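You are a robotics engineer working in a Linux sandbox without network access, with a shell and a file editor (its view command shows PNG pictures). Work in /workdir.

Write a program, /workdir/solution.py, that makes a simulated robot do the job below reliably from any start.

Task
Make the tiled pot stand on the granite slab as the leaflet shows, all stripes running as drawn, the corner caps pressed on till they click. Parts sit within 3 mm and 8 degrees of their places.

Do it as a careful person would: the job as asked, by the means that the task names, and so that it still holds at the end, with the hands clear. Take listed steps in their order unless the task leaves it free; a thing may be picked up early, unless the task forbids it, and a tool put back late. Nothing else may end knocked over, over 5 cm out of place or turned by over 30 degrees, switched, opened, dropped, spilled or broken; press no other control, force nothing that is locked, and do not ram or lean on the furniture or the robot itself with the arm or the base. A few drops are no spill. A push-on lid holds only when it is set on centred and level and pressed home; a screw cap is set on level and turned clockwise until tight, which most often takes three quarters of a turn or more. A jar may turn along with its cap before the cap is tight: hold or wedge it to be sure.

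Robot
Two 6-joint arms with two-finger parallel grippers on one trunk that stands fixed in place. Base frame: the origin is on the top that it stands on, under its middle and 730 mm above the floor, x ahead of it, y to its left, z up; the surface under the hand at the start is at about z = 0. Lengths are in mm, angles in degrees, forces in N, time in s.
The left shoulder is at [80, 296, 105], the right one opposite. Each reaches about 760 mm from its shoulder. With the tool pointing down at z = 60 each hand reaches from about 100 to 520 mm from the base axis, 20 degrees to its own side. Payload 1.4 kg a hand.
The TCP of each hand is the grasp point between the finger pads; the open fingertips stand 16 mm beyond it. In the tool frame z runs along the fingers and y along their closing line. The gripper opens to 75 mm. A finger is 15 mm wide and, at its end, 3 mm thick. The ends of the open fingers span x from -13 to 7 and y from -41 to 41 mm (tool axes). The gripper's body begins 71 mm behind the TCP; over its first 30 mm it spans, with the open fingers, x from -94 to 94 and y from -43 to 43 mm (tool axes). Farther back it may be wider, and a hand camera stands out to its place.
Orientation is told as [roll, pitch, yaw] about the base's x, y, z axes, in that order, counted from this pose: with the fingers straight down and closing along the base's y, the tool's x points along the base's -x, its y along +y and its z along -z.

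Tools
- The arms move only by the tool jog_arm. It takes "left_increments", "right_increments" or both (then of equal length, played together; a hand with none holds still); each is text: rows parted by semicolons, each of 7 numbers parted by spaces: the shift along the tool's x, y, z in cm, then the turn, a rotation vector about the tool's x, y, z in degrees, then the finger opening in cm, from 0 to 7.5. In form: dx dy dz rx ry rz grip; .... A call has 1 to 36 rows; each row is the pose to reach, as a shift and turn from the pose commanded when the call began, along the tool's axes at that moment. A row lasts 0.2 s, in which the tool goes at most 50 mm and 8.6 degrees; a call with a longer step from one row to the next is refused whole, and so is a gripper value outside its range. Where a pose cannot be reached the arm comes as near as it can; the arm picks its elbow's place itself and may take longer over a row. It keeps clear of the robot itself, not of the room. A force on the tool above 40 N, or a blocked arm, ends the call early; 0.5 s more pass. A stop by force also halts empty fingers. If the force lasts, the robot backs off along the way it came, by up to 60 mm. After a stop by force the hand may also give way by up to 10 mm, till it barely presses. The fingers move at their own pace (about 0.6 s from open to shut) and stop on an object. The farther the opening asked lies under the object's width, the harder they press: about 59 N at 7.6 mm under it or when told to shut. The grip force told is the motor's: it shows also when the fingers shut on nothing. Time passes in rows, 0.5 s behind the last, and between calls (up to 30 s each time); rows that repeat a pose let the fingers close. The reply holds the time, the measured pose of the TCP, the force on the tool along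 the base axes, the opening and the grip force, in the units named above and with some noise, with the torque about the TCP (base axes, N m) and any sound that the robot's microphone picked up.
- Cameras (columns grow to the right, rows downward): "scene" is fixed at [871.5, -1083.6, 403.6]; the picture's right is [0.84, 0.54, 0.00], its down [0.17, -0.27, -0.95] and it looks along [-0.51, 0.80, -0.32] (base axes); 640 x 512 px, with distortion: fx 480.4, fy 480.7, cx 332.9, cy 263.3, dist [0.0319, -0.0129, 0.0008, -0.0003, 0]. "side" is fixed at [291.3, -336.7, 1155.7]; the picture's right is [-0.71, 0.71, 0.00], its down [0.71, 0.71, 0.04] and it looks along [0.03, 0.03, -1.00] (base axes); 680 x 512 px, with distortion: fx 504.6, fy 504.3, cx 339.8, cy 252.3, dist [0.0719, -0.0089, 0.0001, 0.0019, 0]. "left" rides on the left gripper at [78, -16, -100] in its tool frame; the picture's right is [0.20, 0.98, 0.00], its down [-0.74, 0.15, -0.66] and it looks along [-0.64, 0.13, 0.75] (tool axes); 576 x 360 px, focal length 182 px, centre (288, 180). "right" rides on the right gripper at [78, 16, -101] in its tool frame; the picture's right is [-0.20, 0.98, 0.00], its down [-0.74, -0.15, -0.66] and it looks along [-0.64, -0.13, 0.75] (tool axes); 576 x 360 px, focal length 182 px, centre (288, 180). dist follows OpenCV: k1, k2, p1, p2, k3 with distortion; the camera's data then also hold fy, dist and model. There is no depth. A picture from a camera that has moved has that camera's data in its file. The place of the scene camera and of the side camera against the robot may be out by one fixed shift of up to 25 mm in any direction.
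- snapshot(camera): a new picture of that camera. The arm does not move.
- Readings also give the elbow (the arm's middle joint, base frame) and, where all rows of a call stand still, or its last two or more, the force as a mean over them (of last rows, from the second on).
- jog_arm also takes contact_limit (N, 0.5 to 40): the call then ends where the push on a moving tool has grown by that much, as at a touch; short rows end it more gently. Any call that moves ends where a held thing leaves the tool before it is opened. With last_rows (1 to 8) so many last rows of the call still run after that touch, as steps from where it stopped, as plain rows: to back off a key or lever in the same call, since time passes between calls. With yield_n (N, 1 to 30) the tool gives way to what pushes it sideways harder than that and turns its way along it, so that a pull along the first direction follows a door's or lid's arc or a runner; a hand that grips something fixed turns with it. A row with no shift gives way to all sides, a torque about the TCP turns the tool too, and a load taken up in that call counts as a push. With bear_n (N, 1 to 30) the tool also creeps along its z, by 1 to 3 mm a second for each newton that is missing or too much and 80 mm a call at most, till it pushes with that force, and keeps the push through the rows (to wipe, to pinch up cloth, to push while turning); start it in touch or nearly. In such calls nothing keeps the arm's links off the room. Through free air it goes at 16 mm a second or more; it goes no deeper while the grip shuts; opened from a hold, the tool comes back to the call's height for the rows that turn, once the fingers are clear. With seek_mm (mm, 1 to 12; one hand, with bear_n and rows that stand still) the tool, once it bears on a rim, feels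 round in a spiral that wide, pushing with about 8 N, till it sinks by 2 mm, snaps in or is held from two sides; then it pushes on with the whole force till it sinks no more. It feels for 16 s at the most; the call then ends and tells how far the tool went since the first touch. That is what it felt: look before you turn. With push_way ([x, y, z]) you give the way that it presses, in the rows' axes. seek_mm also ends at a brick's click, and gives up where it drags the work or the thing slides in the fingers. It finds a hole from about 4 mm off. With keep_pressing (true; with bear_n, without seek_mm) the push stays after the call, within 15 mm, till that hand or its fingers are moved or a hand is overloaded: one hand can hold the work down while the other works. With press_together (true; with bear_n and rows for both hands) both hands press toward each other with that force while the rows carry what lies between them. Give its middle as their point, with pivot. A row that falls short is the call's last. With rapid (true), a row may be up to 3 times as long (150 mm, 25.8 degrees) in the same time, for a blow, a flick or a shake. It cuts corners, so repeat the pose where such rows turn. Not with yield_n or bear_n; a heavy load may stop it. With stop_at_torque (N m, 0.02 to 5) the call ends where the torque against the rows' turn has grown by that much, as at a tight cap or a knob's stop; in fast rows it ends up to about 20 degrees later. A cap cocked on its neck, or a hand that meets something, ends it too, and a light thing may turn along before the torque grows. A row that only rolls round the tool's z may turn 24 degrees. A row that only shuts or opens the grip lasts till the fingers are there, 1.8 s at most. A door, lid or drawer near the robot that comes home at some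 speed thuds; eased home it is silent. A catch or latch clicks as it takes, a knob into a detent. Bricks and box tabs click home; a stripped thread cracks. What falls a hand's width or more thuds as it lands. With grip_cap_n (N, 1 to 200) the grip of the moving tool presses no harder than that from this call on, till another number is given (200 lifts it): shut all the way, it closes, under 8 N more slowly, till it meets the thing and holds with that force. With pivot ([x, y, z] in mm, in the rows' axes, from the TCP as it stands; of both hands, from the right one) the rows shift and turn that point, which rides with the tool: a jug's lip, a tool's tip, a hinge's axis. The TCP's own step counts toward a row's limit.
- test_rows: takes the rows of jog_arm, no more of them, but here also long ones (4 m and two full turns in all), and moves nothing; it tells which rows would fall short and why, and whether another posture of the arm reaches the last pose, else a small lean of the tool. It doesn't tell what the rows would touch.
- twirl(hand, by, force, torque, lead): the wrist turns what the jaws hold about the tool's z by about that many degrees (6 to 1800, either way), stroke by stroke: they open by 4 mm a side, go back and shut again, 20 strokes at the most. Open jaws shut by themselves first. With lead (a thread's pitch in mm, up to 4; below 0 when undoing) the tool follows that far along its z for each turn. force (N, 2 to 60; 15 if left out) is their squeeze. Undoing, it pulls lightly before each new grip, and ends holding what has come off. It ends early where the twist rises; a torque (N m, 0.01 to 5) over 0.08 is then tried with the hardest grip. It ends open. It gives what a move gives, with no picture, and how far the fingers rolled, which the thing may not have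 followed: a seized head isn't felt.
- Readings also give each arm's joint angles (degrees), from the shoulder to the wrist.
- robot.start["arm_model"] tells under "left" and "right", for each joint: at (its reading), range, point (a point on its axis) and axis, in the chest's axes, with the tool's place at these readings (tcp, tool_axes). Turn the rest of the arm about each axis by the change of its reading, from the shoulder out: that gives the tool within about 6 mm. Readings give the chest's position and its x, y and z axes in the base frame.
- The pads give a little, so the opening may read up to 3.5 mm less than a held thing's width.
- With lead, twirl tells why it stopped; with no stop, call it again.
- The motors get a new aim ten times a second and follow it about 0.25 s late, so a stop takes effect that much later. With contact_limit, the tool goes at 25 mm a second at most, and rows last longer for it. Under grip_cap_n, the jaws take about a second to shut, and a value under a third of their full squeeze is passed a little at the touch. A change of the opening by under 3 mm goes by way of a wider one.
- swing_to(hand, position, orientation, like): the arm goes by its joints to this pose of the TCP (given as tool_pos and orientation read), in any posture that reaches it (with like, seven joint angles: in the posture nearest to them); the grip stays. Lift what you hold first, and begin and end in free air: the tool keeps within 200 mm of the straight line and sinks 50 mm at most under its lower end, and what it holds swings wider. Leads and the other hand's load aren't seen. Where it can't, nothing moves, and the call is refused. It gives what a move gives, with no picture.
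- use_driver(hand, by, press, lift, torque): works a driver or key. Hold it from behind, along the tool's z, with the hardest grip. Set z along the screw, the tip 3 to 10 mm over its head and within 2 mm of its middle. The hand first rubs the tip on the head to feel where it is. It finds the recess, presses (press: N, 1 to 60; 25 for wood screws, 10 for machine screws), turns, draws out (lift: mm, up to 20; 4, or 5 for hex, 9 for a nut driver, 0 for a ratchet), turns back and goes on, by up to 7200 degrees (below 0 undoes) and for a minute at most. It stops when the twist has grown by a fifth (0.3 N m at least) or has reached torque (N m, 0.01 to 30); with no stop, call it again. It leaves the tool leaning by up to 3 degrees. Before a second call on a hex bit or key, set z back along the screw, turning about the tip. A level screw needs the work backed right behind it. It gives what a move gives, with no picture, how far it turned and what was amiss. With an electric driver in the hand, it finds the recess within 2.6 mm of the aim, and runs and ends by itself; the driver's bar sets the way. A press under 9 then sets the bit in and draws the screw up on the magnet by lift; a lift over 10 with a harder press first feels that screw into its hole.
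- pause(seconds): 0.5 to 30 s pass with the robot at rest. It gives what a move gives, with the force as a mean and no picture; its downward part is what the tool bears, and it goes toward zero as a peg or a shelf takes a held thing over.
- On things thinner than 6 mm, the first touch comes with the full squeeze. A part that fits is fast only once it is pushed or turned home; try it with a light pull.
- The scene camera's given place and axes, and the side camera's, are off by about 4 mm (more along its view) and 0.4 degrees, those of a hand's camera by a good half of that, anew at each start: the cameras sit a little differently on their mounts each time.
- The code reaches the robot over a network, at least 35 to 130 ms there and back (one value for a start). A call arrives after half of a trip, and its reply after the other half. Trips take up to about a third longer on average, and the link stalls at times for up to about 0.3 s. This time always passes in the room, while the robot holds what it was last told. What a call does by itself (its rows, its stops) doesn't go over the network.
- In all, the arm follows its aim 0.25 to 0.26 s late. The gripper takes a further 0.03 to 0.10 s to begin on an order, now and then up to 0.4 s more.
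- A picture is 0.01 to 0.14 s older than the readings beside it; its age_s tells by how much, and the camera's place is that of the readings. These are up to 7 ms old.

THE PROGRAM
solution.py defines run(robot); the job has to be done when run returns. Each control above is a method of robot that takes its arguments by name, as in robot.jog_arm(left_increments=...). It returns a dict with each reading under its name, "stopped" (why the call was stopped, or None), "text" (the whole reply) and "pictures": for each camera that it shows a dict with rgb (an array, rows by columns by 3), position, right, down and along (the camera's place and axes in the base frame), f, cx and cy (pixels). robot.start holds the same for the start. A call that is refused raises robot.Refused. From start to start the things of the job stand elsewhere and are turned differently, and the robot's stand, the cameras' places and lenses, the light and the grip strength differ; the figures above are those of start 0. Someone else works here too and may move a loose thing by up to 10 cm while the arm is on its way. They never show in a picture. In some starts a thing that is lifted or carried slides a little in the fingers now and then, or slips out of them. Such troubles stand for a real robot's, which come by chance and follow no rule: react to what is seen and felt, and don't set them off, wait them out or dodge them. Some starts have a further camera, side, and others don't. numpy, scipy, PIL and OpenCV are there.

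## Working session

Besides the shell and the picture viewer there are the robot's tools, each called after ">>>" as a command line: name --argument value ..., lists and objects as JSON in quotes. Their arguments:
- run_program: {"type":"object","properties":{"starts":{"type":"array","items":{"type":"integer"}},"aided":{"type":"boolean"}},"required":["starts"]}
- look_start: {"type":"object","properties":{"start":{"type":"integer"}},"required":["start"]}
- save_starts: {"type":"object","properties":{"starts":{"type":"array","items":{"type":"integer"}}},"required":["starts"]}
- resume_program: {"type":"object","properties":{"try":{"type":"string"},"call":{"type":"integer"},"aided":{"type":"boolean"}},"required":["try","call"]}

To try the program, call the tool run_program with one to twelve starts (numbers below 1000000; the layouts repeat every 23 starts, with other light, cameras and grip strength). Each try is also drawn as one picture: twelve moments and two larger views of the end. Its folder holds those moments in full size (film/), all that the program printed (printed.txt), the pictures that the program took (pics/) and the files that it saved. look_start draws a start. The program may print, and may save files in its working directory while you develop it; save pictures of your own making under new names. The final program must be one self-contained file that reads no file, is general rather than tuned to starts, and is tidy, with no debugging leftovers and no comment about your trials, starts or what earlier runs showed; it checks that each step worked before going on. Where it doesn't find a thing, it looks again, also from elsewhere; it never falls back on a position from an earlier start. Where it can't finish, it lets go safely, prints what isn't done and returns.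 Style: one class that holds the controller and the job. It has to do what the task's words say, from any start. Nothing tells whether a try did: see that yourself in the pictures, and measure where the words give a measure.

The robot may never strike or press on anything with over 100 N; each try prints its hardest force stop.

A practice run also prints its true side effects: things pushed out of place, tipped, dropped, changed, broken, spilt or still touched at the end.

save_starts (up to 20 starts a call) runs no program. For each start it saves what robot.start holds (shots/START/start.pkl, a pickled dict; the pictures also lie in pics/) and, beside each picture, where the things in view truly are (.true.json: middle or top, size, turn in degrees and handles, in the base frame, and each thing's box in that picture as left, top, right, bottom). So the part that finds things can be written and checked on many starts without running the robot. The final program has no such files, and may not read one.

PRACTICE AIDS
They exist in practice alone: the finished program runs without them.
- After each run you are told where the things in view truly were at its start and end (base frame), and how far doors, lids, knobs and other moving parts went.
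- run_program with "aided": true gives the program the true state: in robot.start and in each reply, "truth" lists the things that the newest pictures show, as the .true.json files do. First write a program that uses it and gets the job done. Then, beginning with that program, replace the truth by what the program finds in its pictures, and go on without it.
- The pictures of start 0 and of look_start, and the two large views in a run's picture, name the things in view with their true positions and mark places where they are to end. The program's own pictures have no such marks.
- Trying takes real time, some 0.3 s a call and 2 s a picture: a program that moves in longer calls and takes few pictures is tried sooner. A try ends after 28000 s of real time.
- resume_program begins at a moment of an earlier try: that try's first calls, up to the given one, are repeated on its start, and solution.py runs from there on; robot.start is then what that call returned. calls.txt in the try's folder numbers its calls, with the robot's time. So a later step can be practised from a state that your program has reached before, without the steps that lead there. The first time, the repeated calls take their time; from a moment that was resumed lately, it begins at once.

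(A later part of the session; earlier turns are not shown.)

View /workdir/dev/a.png

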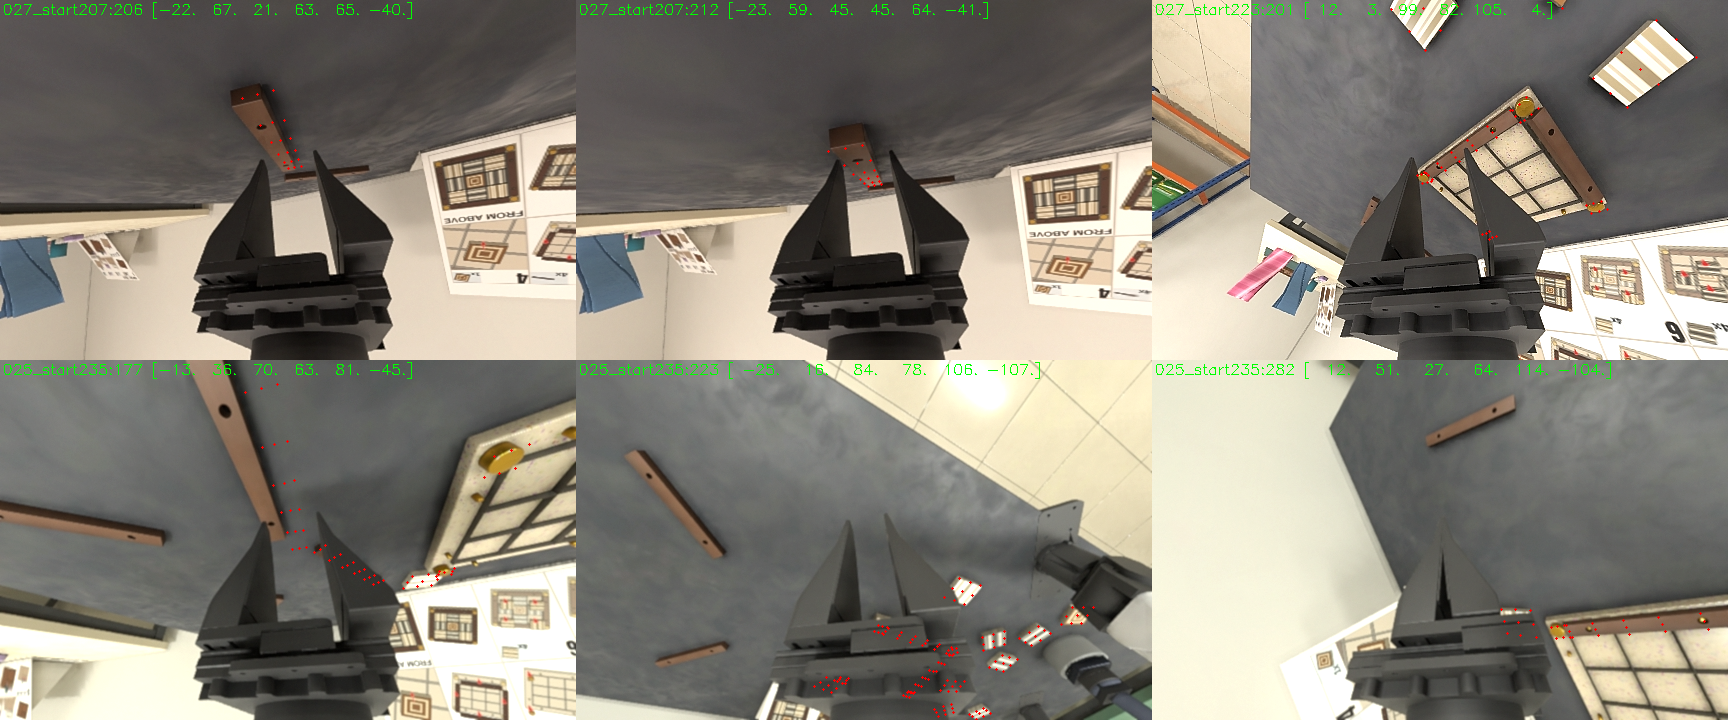

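```bash
cd /workdir/dev && wc -l src/*.py && cat src/a_head.py && grep -n "or_upright" -n src/*.py
```

```text
   588 src/a_head.py
   544 src/b_vision.py
   244 src/d_motion.py
   356 src/e_look.py
   181 src/f_plan.py
   620 src/g_work.py
     4 src/h_run.py
  2537 total
"""Assembles the tiled pot stand: corner caps, edge strips, centre tile, grey tiles, cream tiles.

Lengths are in mm, angles in degrees.  Poses are 4 x 4 matrices; a part's frame lies in the
middle of its underside, with x along its stripes or its length.
"""
import itertools
from contextlib import suppress
from functools import lru_cache
from types import SimpleNamespace as Record

import cv2
import numpy as np
from scipy.spatial.transform import Rotation

cv2.setNumThreads(1)

# ---------------------------------------------------------------------------- the kit
SLAB_HALF, SLAB_BOTTOM, SLAB_TOP, PIN_TOP = 102.0, 3.0, 16.0, 24.0
PITCH, RIDGE, BEVEL = 52.0, 5.6, 0.6
RIB = ((1.4, 0), (1.4, 2.9), (0, RIDGE))        # half of a rib's section, as (side, height)
BORDER, DOWEL, HOLE_RADIUS = 89.5, 50.0, 3.4
THICKNESS = 11.0
STEPS = ("cap", "strip", "centre", "grey", "cream")
NAMES = {"cap": "corner cap", "strip": "edge strip", "centre": "centre tile",
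         "grey": "grey tile", "cream": "cream tile"}
TILES = ("centre", "grey", "cream")
# Half length and width; "upright" is the look of a strip that stands on its narrow side.
HALF = {"cap": (9.0, 9.0), "strip": (78.0, 9.0), "upright": (78.0, 5.5), "centre": (24.0, 24.0),
        "grey": (24.0, 24.0), "cream": (24.0, 24.0)}
FOOT_AT = {"upright": -7.0}                     # where a foot lies below the part's frame
# One quarter of the pattern as (x, y, direction); the rest follows by quarter turns.
QUARTER = {"cap": (BORDER, BORDER, 0), "strip": (0, BORDER, 0), "centre": (0, 0, 0),
           "grey": (0, PITCH, 0), "cream": (PITCH, PITCH, 0)}
# The tiles' bands from the middle outward, as (outer limit, brightness).
BANDS = {"centre": ((6.6, .45), (9.8, 1), (15.15, .45), (19.45, 1), (24, .45)),
         "grey": ((2.7, .35), (7.65, .5), (14.6, 1), (18.65, .5), (21.1, .8), (24, .5)),
         "cream": ((3.85, .55), (8.9, 1), (11, .8), (14.55, 1), (20.15, .65), (24, 1))}
TABLE_SHADE = 0.3
# Each kind's range of warmth and of brightness against the table.
COLOURS = {"cap": (0.15, 1, 0.6, 9), "strip": (0.05, 0.5, 0.5, 1.6), "centre": (0, 0.5, 1.2, 9),
           "grey": (-0.12, 0.12, 1.2, 9), "cream": (-0.05, 0.25, 1.4, 9)}
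LEAFLET_HALF, LEAFLET_LENGTH, LEAFLET_LEAN, WALL_GAP = 210.0, 297.0, 60.0, 145.0

# ---------------------------------------------------------------------------- the robot
SIDES = {"left": 1, "right": -1}
JOINT_MIN = np.array([-148, -88, 16, -88, 2, -118.0])
JOINT_MAX = np.array([173, 118, 175, 88, 178, 118.0])
FRICTION = np.array([0.25, 0.65, 0.6, 0.55, 0.55, 0.38])     # lag of a sliding joint
SOFTNESS = np.array([0.75, 0.75, 0.75, 5, 5, 5])             # degrees to the newton metre
# An arm's model: joint offsets, sag, shift and turn of its foot, shift and turn of its camera.
MODEL = np.array([0.0] * 6 + [0, 0.3, 0.6, 0.45, -0.43, 0] + [0, 0, 0, 0, -0.6, 0] + [0] * 6)
MODEL_SPREAD = np.array([1.5, 1.5, 2, 3, 3, 2, 0.01, 0.15, 0.6, 0.3, 0.2, 0.01,
                         12, 8, 5, 0.5, 0.6, 0.3, 0.7, 0.7, 0.7, 0.3, 0.3, 0.3])
FOLDED = np.array([35, -10, 105, 84, 90, 0.0])
PARKED = np.array([12, -16, 62, 80, 90, 0.0])     # with the hand high above the other's way
UNLIKE = np.array([40, 35, 40, 25, 20, 70])     # changes of the joints that give a fresh view
SCATTER = np.array([8, 35, 35, 10, 10, 25])     # of a detour's polar waypoints
STRETCHED = 70.0                                # elbow angle under which the hand settles late
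OPEN = 75.0
CARRY_HEIGHT = 48.0
EASY_REACH, FULL_REACH = 490.0, 830.0           # from a shoulder to a part
RUN_UP = 11.0                                   # from the fingertips to a part that they shove
PATIENCE = 40                                   # steps without a part put in its place
TILTS = (0, 12, -12, 22, -24, 31, -33, 39)      # of the fingers about their closing line
SWING = 38.0                                    # of the fingers to each side, to roll a cap over
ROLL_LOW, ROLL_HIGH = 7.0, 10.0                 # heights at which it is gripped and let go
TOPPLE = 52.0                                   # lean at which an upright strip is let fall flat
DEPTH = {"cap": 7.0, "strip": 6.5, "centre": 5.8, "grey": 5.8, "cream": 5.3}     # of the grip
TIP, TIP_BACK, TIP_FRONT = 16.0, -6.0, 4.5     # the corners with which a finger first touches
FOCUS, MIDDLE, PICTURE = 181.8, np.array([287.5, 179.5]), (360, 576)
# A finger's sections from tip to root as (z, x of its back, x of its front, thickness).
FINGER = ((14, -6.5, 5.7, 2.8), (-13, -27.3, 5.7, 7.7), (-47, -49, 5.7, 22), (-66, -63, 10, 24))
# Balls (x, y, z, radius) that cover upper arm, forearm, wrist and gripper in their frames.
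BALLS = tuple(np.array(balls, float) for balls in (
    [(0, 0, z, 48) for z in (0, 66, 132, 198, 264)],
    [(-30, 0, 25, 45)] + [(-60, 0, z, 40) for z in (65, 110, 155, 200)],
    [(0, 0, 0, 44), (0, 0, 74, 42), (-62, 0, 58, 33)],
    [(-44, 0, -125, 38), (35, 0, -118, 22), (80, 0, -106, 24)]
    + [(x, y, -84, 26) for x in (-12, -70) for y in (-24, 24)]))
# The left gripper and an arm's foot with the room that the robot keeps round them.
GUARDED = np.array([(-44, 0, -125, 38), (35, -8, -118, 22), (76, -16, -128, 24)]
                   + [(x, y, -77, 26) for x in (-12, -68) for y in (-43, 0, 43)], float)
FOOT = np.array([41, 112, 35.0])
FEET = ((0, 0), (60, 300), (60, -300))
MAST = np.array([(0, 0, 110), (-120, 0, 590.0)])
# Balls that cover the mast and the arms' feet.
TRUNK = np.array([(0, 0, 25, 52), (0, 0, 70, 46)]
                 + [(*centre, 42) for centre in np.linspace(*MAST, 13)]
                 + [(60, y, z, 44) for y in (300, -300) for z in (10, 55)], float)

# Colour channels in which an edge is brighter on a known side.
LIGHT, BRASS, ANY = np.full(3, 1 / 3), np.array([0.55, 0, -0.85]), np.zeros(3)


# ---------------------------------------------------------------------------- geometry
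def shift(x=0.0, y=0.0, z=0.0):
    pose = np.eye(4)
    pose[:3, 3] = x, y, z
    return pose


def spin(axis, angle):
    """Turn (or array of turns) about coordinate axis 0, 1 or 2."""
    angle = np.radians(angle)
    pose = np.zeros(np.shape(angle) + (4, 4))
    i, j = (axis + 1) % 3, (axis + 2) % 3
    pose[..., axis, axis] = pose[..., 3, 3] = 1
    pose[..., i, i] = pose[..., j, j] = np.cos(angle)
    pose[..., j, i] = np.sin(angle)
    pose[..., i, j] = -pose[..., j, i]
    return pose


def flat(x, y, yaw, z=0.0):
    """A level pose."""
    return shift(x, y, z) @ spin(2, yaw)


def heading(pose):
    return np.degrees(np.arctan2(pose[..., 1, 0], pose[..., 0, 0]))


def lean(pose):
    """The angle between a frame's z axis and the vertical."""
    return np.degrees(np.arccos(np.clip(pose[2, 2], -1, 1)))


def levelled(pose, z=None):
    return flat(pose[0, 3], pose[1, 3], heading(pose), pose[2, 3] if z is None else z)


def slid(pose, move):
    """A pose at the ends of 40 even steps along a straight move."""
    return np.array([shift(*share) @ pose for share in np.linspace(0, move, 41)])


def from_vector(vector):
    """Pose from a shift and a rotation vector."""
    pose = shift(*vector[:3])
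    pose[:3, :3] = cv2.Rodrigues(np.radians(np.array(vector[3:6], float)))[0]
    return pose


def to_vector(pose):
    turn = Rotation.from_matrix(pose[..., :3, :3]).as_rotvec(degrees=True)
    return np.concatenate([pose[..., :3, 3], turn], axis=-1)


def inverse(pose):
    return np.linalg.inv(pose)


def carry(pose, points):
    """Points of a frame (or of an array of frames) in its parent's coordinates."""
    return points @ np.swapaxes(pose[..., :3, :3], -1, -2) + pose[..., None, :3, 3]


def length(vectors):
    return np.sqrt(np.sum(np.square(vectors), axis=-1))


def box_distance(points, pose, half):
    """Signed distance of points from a box that stands on the xy plane of its frame."""
    out = np.abs(carry(inverse(pose), points) - (0, 0, half[2])) - half
    return length(np.maximum(out, 0)) + np.minimum(out.max(axis=-1), 0)


def segment_distance(points, start, end):
    along = end - start
    part = np.clip(np.sum((points - start) * along, -1) / np.sum(along * along, -1), 0, 1)
    return length(points - start - part[..., None] * along)


def leaflet_distance(points, leaflet):
    """Signed distance from the leaning leaflet and the wall behind it.

    The leaflet's frame lies in the middle of its foot, with x toward the wall.
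    """
    x, y, z = np.moveaxis(carry(inverse(leaflet), points), -1, 0)
    slope = np.radians(LEAFLET_LEAN)
    front = z * np.cos(slope) - x * np.sin(slope)
    beside = np.maximum(np.abs(y) - LEAFLET_HALF - 12, z - LEAFLET_LENGTH * np.sin(slope))
    return np.minimum(np.maximum(front, beside), WALL_GAP - x)


def depth_in_hull(points, corners):
    """How far points lie inside the convex hull of the corners, as seen from above."""
    ways = spin(2, np.arange(0, 360, 5.0))[:, :2, 0].T
    return ((np.array(corners) @ ways).max(axis=0) - points[..., :2] @ ways).min(axis=-1)


def half_size(kind):
    return np.array([*HALF[kind], THICKNESS / 2])


def outline(kind):
    """Points round the underside of a part."""
    x, y = HALF[kind]
    return np.array([(a, b, 0) for a in np.linspace(-x, x, 2 + int(x // 16)) for b in (-y, 0, y)])


def overlap(first, second):
    """Whether two parts claim the same piece of table."""
    return any(box_distance(carry(a.pose, 0.8 * outline(a.kind) + (0, 0, THICKNESS / 2)), b.pose,
                            half_size(b.kind)).min() < 0
               for a, b in ((first, second), (second, first)))


def loose_part(kind, pose, sharpness=0.6):
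    """A part that is not yet known to be in its place, and how sharply it has been seen.

    An upright strip stands on its narrow side; a rough one lies on the slab, on any side.
    """
    return Record(kind=kind, pose=pose, sharpness=sharpness, upright=False, rough=False, nudges=0)


def width(kind):
    return 2 * HALF[kind][1]


# ---------------------------------------------------------------------------- kinematics
def links(side, q):
    """Frames of upper arm, forearm, wrist and tool for joint angles q, from the shoulder."""
    q = np.moveaxis(np.asarray(q, float), -1, 0)
    upper = spin(2, -side * q[0]) @ shift(x=20) @ spin(1, q[1])
    fore = upper @ shift(z=264) @ spin(1, q[2])
    wrist = fore @ shift(x=-60, z=245) @ spin(1, q[3])
    tool = (wrist @ shift(z=74) @ spin(0, side * (90 - q[4])) @ spin(2, -side * q[5])
            @ shift(x=44, z=166.3))
    return upper, fore, wrist, tool


def to_polar(q):
    """Joint angles with the three pitch joints told as wrist radius, height and pitch."""
    upper, fore = np.radians(q[..., 1]), np.radians(q[..., 1] + q[..., 2])
    polar = np.array(q, float)
    polar[..., 1] = 264 * np.sin(upper) + 245 * np.sin(fore) - 60 * np.cos(fore)
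    polar[..., 2] = 264 * np.cos(upper) + 245 * np.cos(fore) + 60 * np.sin(fore)
    polar[..., 3] = q[..., 1:4].sum(axis=-1)
    return polar


def from_polar(polar):
    """The inverse of to_polar; not a number where the wrist is out of reach."""
    radius, height, fore = polar[..., 1], polar[..., 2], np.hypot(60, 245)
    cosine = (radius ** 2 + height ** 2 - 264 ** 2 - fore ** 2) / (2 * 264 * fore)
    bend = np.arccos(np.where(np.abs(cosine) < 1.01, np.clip(cosine, -1, 1), np.nan))
    q = np.array(polar, float)
    q[..., 1] = np.degrees(np.arctan2(radius, height)
                           - np.arctan2(fore * np.sin(bend), 264 + fore * np.cos(bend)))
    q[..., 2] = np.degrees(bend + np.arctan2(60, 245))
    q[..., 3] = polar[..., 3] - q[..., 1] - q[..., 2]
    return q


def solve_joints(side, tool):
    """Joint angles for a tool pose that is told from the shoulder."""
    hub = (tool @ shift(x=-44, z=-166.3))[..., :3, 3]
    azimuth = np.degrees(np.arctan2(hub[..., 1], hub[..., 0]))
    axes = spin(2, -azimuth) @ tool
    pitch = np.arctan2(axes[..., 0, 2], axes[..., 2, 2]) % (2 * np.pi)
    return from_polar(np.stack([
        -side * azimuth, length(hub[..., :2]) - 20 - 74 * np.sin(pitch),
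        hub[..., 2] - 74 * np.cos(pitch), np.degrees(pitch),
        90 + side * np.degrees(np.arcsin(np.clip(axes[..., 1, 2], -1, 1))),
        -side * np.degrees(np.arctan2(axes[..., 1, 0], axes[..., 1, 1]))], axis=-1))


def joint_room(q):
    """Degrees to the nearest joint limit; negative where out of range or reach."""
    return np.nan_to_num(np.minimum(q - JOINT_MIN, JOINT_MAX - q).min(axis=-1), nan=-99)


def joint_errors(q, model):
    """What the joints truly stand beyond their readings: offsets and sag under weight."""
    pitch = np.radians(np.cumsum(q[..., 1:4], axis=-1))
    wrist = np.sin(pitch[..., 2])
    fore = np.sin(pitch[..., 1] - 0.24) + 0.3 * wrist
    sag = np.stack([0 * wrist, 1.3 * np.sin(pitch[..., 0]) + fore, fore, wrist,
                    np.cos(np.radians(q[..., 4])) * np.cos(pitch[..., 2]), 0 * wrist], axis=-1)
    return model[:6] + model[6:12] * sag


def camera_mount(side):
    """The nominal pose of a hand's camera in its tool frame."""
    axes = np.array([[0.2029 * side, -0.7385, -0.6429], [0.9792, 0.1531 * side, 0.1332 * side],
                     [0.0, -0.6566, 0.7543]])
    mount = shift(78.14, -16.25 * side, -100.66)
    mount[:3, :3] = Rotation.from_matrix(axes).as_matrix()
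    return mount


def shoulder(side):
    return shift(60, 300 * side, 105)


def reached(arm, q):
    """Where the links of an arm truly are when its joints read q."""
    return [arm.base @ frame for frame in links(arm.side, q + joint_errors(q, arm.model))]


def tool_pose(arm, q):
    return reached(arm, q)[3]


def joints_for(arm, pose):
    """The readings at which the tool truly has this pose."""
    true = solve_joints(arm.side, inverse(arm.base) @ pose)
    return true - joint_errors(true - joint_errors(true, arm.model), arm.model)


def hovering(arm, pose):
    """The posture above a tool pose from which the arm looks before it comes down."""
    high, low = (joints_for(arm, shift(z=z) @ pose) for z in (44, 34))
    return high if joint_room(high) > 1 else low


def set_model(arm, model):
    """Gives an arm a model, and the places of foot and camera that follow from it."""
    arm.model = model
    arm.base = shoulder(arm.side) @ from_vector(model[12:18])
    arm.mount = shift(z=TIP) @ from_vector(model[18:24]) @ shift(z=-TIP) @ arm.finger_mount


def lookout_postures():
    """An even spread of postures from which a hand camera overlooks the table."""
    low, high = (-125, 190, 170, 130, 65, -112), (100, 480, 330, 190, 115, 112)
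    postures = from_polar(np.random.default_rng(0).uniform(low, high, (5500, 6)))
    tips = shoulder(1) @ links(1, postures)[3] @ shift(z=TIP)
    return postures[(joint_room(postures) > 3) & (tips[:, 2, 3] > 85)]


def finger_corners(opening):
    """Corners in the tool frame, by finger, section and corner."""
    return np.array([[[(x, sign * (opening / 2 + y), z) for x in (back, front) for y in (0, thick)]
                      for z, back, front, thick in FINGER] for sign in (1, -1)])


def hand_points(opening, held=None):
    """The corners of the fingers and of what they hold, in the tool frame."""
    load = [] if held is None else [carry(held.pose, outline(held.kind))]
    return np.vstack([finger_corners(opening).reshape(-1, 3), *load])


def arm_balls(arm, q):
    """Centres and radii of the balls that cover an arm but for its fingers."""
    balls = [part.copy() for part in BALLS]
    balls[3][1:3, 1] = -arm.side * np.array([8, 16])
    centres = [carry(frame, part[:, :3]) for frame, part in zip(reached(arm, q), balls)]
    return np.concatenate(centres, axis=-2), np.concatenate(balls)[:, 3]


def guard_room(side, q, opening):
    """How far a hand stays from its own upper arm, from the arms' feet and from the mast."""
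    upper, _, _, tool = links(side, q)
    tips = hand_points(opening)
    centres = carry(tool, np.vstack([GUARDED[:, :3] * (1, side, 1), tips]))
    bone = carry(upper, BALLS[0][[0, -1], :3])
    gaps = [segment_distance(centres, bone[..., :1, :], bone[..., 1:, :]) - 42,
            segment_distance(centres, *MAST - shoulder(side)[:3, 3]) - 44]
    gaps += [box_distance(centres, shift(0, y, -105), FOOT) for y in (0, -600 * side)]
    return (np.min(gaps, axis=0) - np.r_[GUARDED[:, 3], np.zeros(len(tips))]).min(axis=-1)


def resampled(path, progress, marks):
    """The postures at which the progress along a joint path passes the marks."""
    return np.stack([np.interp(marks, progress, joint) for joint in path.T], axis=1)


def efforts(side, path, step, turn):
    """How many rows of that step and turn each leg of a joint path takes."""
    tools = links(side, path)[3]
    moves = to_vector(inverse(tools[:-1]) @ tools[1:])
    return np.maximum(length(moves[:, :3]) / step, length(moves[:, 3:]) / turn)


def paced(side, path, step, turn):
    """Picks rows from a dense joint path so that the tool starts and stops softly."""
    effort = np.r_[0, np.cumsum(efforts(side, path, step, turn) + 1e-9)]
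    speed = np.ones(int(effort[-1] + 3))
    speed[[1, -2]], speed[[0, -1]] = 0.7, 0.3
    return resampled(path, effort, np.cumsum(speed) / speed.sum() * effort[-1])


def between(corners, count=16):
    """A dense path of straight legs through the given corners."""
    legs = [np.linspace(a, b, count, endpoint=False) for a, b in zip(corners, corners[1:])]
    return np.concatenate(legs + [[corners[-1]]])


def detours(ends, best):
    """Yields pairs of polar waypoints: drawn in and raised, scattered, then near the best yet."""
    for radius, rise, upright in itertools.product((600, 340, 270, 205), (0, 35, 80), (0, 1)):
        via = ends.copy()
        via[:, 1] = np.clip(via[:, 1], 190 * upright, radius)
        if upright:
            via[:, 2:5] = to_polar(FOLDED)[2:5] - (50, 0, 0)
        via[:, 2] += rise
        yield via
    scatters = np.random.default_rng(0).normal(size=(200, 2, 6)) * SCATTER
    for scatter in scatters[:50]:
        yield np.linspace(*ends, 6)[[1, -2]] + (0, 0, 20, 0, 0, 0) + scatter
    for scatter, scale in zip(scatters[50:], itertools.cycle((0.7, 0.35, 0.2))):
        yield best.via + scale * scatter


def finger_skin(opening):
    """Points that lie densely on the fingers' long edges, in the tool frame."""
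    corners = finger_corners(opening)
    edges = [np.linspace(corners[:, k], corners[:, k + 1], 5) for k in range(len(FINGER) - 1)]
    return np.reshape(edges, (-1, 3))


def symmetries(kind):
    """The turns that leave a part looking the same."""
    return spin(2, np.arange(0.0, 360, {"cap": 20, "centre": 90}.get(kind, 180)))


@lru_cache(None)
def grasps(kind):
    """The ways to hold a part: the tool's poses in its frame, and what each one costs."""
    poses, costs = [], []
    yaws = range(0, 360, {"cap": 20, "strip": 180}.get(kind, 90))
    for yaw, tilt, along in itertools.product(yaws, TILTS, (0, 28, -28, 62, -62)):
        if along and kind != "strip":
            continue
        tool = spin(2, yaw) @ spin(1, 180 - tilt)
        anchor = np.clip((TIP_BACK + TIP_FRONT) / 2 + tilt / 7.5, TIP_BACK, TIP_FRONT)
        tips = carry(tool, np.array([(x, 0, TIP) for x in (anchor, TIP_BACK, TIP_FRONT)]))
        height = THICKNESS - DEPTH[kind] - 0.045 * abs(tilt) - tips[:, 2].min()
        poses.append(shift(along - tips[0, 0], -tips[0, 1], height) @ tool)
        costs.append((tilt / 22) ** 2 + (along / 30) ** 2)
    return np.array(poses), np.array(costs)


def rolling_holds(tilts, height):
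    """The tool's poses, at these tilts, with a cap's middle between the pads at that height."""
    return shift(z=height) @ spin(1, 180 - np.array(tilts, float)) @ shift(z=2 - TIP)


def toppling_holds(grasp, side):
    """The tool's poses while it leans an upright strip, held by its top, over to one side."""
    edge, top = shift(y=side * THICKNESS / 2), shift(z=width("strip") - THICKNESS)
    return edge @ spin(0, np.linspace(0, -side * TOPPLE, 21)) @ inverse(edge) @ top @ grasp


@lru_cache(None)
def pokes():
    """The ways to set the shut fingertips on the middle of a part, and what each one costs."""
    tilts = np.outer((20, 35, 46, 53, 58, 62), (1, -1)).ravel()
    ways = list(itertools.product(range(0, 360, 15), (0, *tilts)))
    poses = [shift(z=THICKNESS + FINGER[0][3] * abs(np.sin(np.radians(tilt))))
             @ spin(2, yaw) @ spin(0, tilt) @ spin(1, 180) @ shift(z=-TIP) for yaw, tilt in ways]
    return np.array(poses), np.array([(tilt / 15) ** 2 for _, tilt in ways])


def strokes(kind):
    """Yields the ways to move a part over the table: by a push from beside or a drag on its top.

    Each is (way, offset of the fingertips, their run-up, longest move, cost), in the part's frame.
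    """
    strip = kind == "strip"
    for turn, along in itertools.product(range(0, 360, 10), (0, 55, -55) if strip else (0,)):
        way = spin(2, turn)[:3, 0]
        if not strip or abs(way[1]) > 0.7:
            track = (along, 0, THICKNESS / 2) - np.arange(60)[:, None] * way
            start = track[np.argmax(box_distance(track, np.eye(4), half_size(kind)) >= RUN_UP)]
            farthest, cost = (70, 3) if along else (140, 0)
            yield way, shift(*start[:2], 2.5 - THICKNESS), RUN_UP - 3, farthest, cost
        if not along and turn % 30 == 0:
            yield way, np.eye(4), 0, 60, 12


# ---------------------------------------------------------------------------- pictures
def project(points):
    """Pixels of points in camera coordinates; points behind it land far outside."""
    depth = points[..., 2:]
    return np.where(depth > 5, points[..., :2] / np.maximum(depth, 5) * FOCUS + MIDDLE, -1e3)


def sample(image, pixels):
    """An image's values at fractional pixels."""
    pixels = np.clip(pixels, -1e3, 2e3).astype(np.float32)
    grid = pixels.reshape(len(pixels), -1, 2)
    values = cv2.remap(np.asarray(image, np.float32), grid, None, cv2.INTER_LINEAR)
    return values.reshape(pixels.shape[:-1] + image.shape[2:])


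def fill_hull(mask, pixels, value):
    hull = cv2.convexHull(np.clip(pixels, -3e3, 3e3).astype(np.float32))
    cv2.fillConvexPoly(mask, np.round(hull).astype(np.int32), value)


def straight_edge(start, end, dark_side, channel=LIGHT, spacing=3.0):
    """Samples of an edge, one per row: point, tangent, way to its dark side, channel."""
    start, end = np.array(start, float), np.array(end, float)
    count = max(2, int(length(end - start) / spacing) + 1)
    rest = np.r_[(end - start) / length(end - start), dark_side, channel]
    return np.c_[np.linspace(start, end, count), np.tile(rest, (count, 1))]


def round_edge(centre, radius, angles, outward, channel):
    """Samples of a level arc, laid out like those of a straight edge."""
    way = np.c_[np.cos(angles), np.sin(angles), 0 * angles]
    return np.c_[centre + radius * way, np.cross((0, 0, 1), way), outward * way,
                 np.tile(channel, (len(angles), 1))]


def moved_edges(pose, edges):
    turn = pose[:3, :3].T
    return np.c_[carry(pose, edges[:, :3]), edges[:, 3:6] @ turn, edges[:, 6:9] @ turn,
                 edges[:, 9:]]


def hidden(eye, points, pose, half):
    """Which points a box hides from the eye."""
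    local = inverse(pose @ shift(z=THICKNESS / 2))
    start = carry(local, eye[None])
    ray = carry(local, points) - start
    ray[np.abs(ray) < 1e-9] = 1e-9
    near, far = (-half - start) / ray, (half - start) / ray
    enter, leave = np.minimum(near, far).max(axis=1), np.maximum(near, far).min(axis=1)
    return (enter < leave) & (enter < 1) & (leave > 0)


def find_edges(view, pose, edges, reach):
    """Looks across each edge sample for the true edge, up to reach pixels away.

    Returns the samples that can be seen, the pixels found, their normals and whether found.
    """
    points = carry(pose, edges[:, :3])
    pixels = project(points)
    seen = sample(view.clear, pixels) > 0.99
    if not seen.any():
        return edges[seen], pixels[seen], pixels[seen], seen[seen]
    edges, points, pixels = edges[seen], points[seen], pixels[seen]
    tangent = project(points + 0.1 * edges[:, 3:6] @ pose[:3, :3].T) - pixels
    tangent /= length(tangent)[:, None] + 1e-12
    normal = tangent[:, ::-1] * (-1, 1)
    dark = project(points + 0.1 * edges[:, 6:9] @ pose[:3, :3].T) - pixels
    normal *= np.where(np.sum(dark * normal, 1) < 0, -1, 1)[:, None]
    offsets = np.arange(-reach - 1, reach + 1.01, 0.5)
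    track = pixels[:, None] + normal[:, None] * offsets[:, None]
    tracks = track[:, None] + np.array([-0.8, 0, 0.8])[:, None, None] * tangent[:, None, None]
    profile = sample(view.image, tracks).mean(axis=1)
    step = profile[:, :-3] - profile[:, 3:]
    offsets = offsets[:-3] + 0.75
    grey = step.mean(axis=2)
    unsigned = np.sqrt(grey ** 2 + 2 * np.sum((step - grey[..., None]) ** 2, axis=2))
    strength = np.where(edges[:, 9:12].any(axis=1)[:, None],
                        np.einsum("nkc,nc->nk", step, edges[:, 9:12]), unsigned)
    peak = (strength[:, 1:-1] >= strength[:, :-2]) & (strength[:, 1:-1] > strength[:, 2:])
    rating = peak * strength[:, 1:-1] / (1 + (offsets[1:-1] / reach) ** 2)
    best, rows = rating.argmax(axis=1) + 1, np.arange(len(edges))
    before, top, after = (strength[rows, best + k] for k in (-1, 0, 1))
    fine = np.clip(0.5 * (after - before) / np.maximum(2 * top - before - after, 1e-6), -1, 1)
    found = (rating.max(axis=1) > 0) & (top > 4)
    return edges, pixels + normal * (offsets[best] + 0.5 * fine)[:, None], normal, found


def fit_pose(view, prior, samples, spread, reaches=(5, 3, 2, 1.5), start=None):
    """Refines a thing's pose in the camera's frame so that its edges meet the picture's.

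    spread is how far the pose may change, along and about the thing's own axes.  Blur moves
    all edges alike toward their dark side; that swell is found along with the pose.
    """
    stiffness = np.diag(1 / np.square(np.r_[spread, 0.1]))
    pose, swell = prior if start is None else start, 0.0
    for reach in reaches:
        edges, pixels, normal, found = find_edges(view, pose, samples, reach)
        if found.sum() < 6:
            return Record(pose=prior, count=0, share=0.0)
        points, pixels, normal = edges[found, :3], pixels[found], normal[found]
        for scale in (reach / 2, reach / 3, reach / 4):
            seen = carry(pose, points)
            miss = np.sum((project(seen) - pixels) * normal, axis=1) + swell
            slope = np.c_[normal, -np.sum(normal * seen[:, :2], 1) / seen[:, 2]]
            slope = slope * FOCUS / seen[:, 2:] @ pose[:3, :3]
            jacobian = np.c_[slope, np.radians(np.cross(points, slope)), np.ones(len(miss))]
            weighted = jacobian.T / (1 + (miss / scale) ** 2) / 0.5 ** 2
            information = weighted @ jacobian + stiffness
            pull = weighted @ miss + stiffness @ np.r_[to_vector(inverse(prior) @ pose), swell]
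            change = -np.linalg.solve(information, pull)
            pose, swell = pose @ from_vector(change), swell + change[6]
    found[found] = np.abs(miss) < 0.8
    view.swell = swell  #dbg
    return Record(pose=pose, count=found.sum(), share=found.mean(), edges=edges, met=found,
                  information=information[:6, :6])
src/b_vision.py:351:def or_upright(view, part, guess):
src/b_vision.py:395:            part = or_upright(view, part, guess) if only and not slant else part
src/g_work.py:12:        found = found if raised else or_upright(view, found, guess)
```

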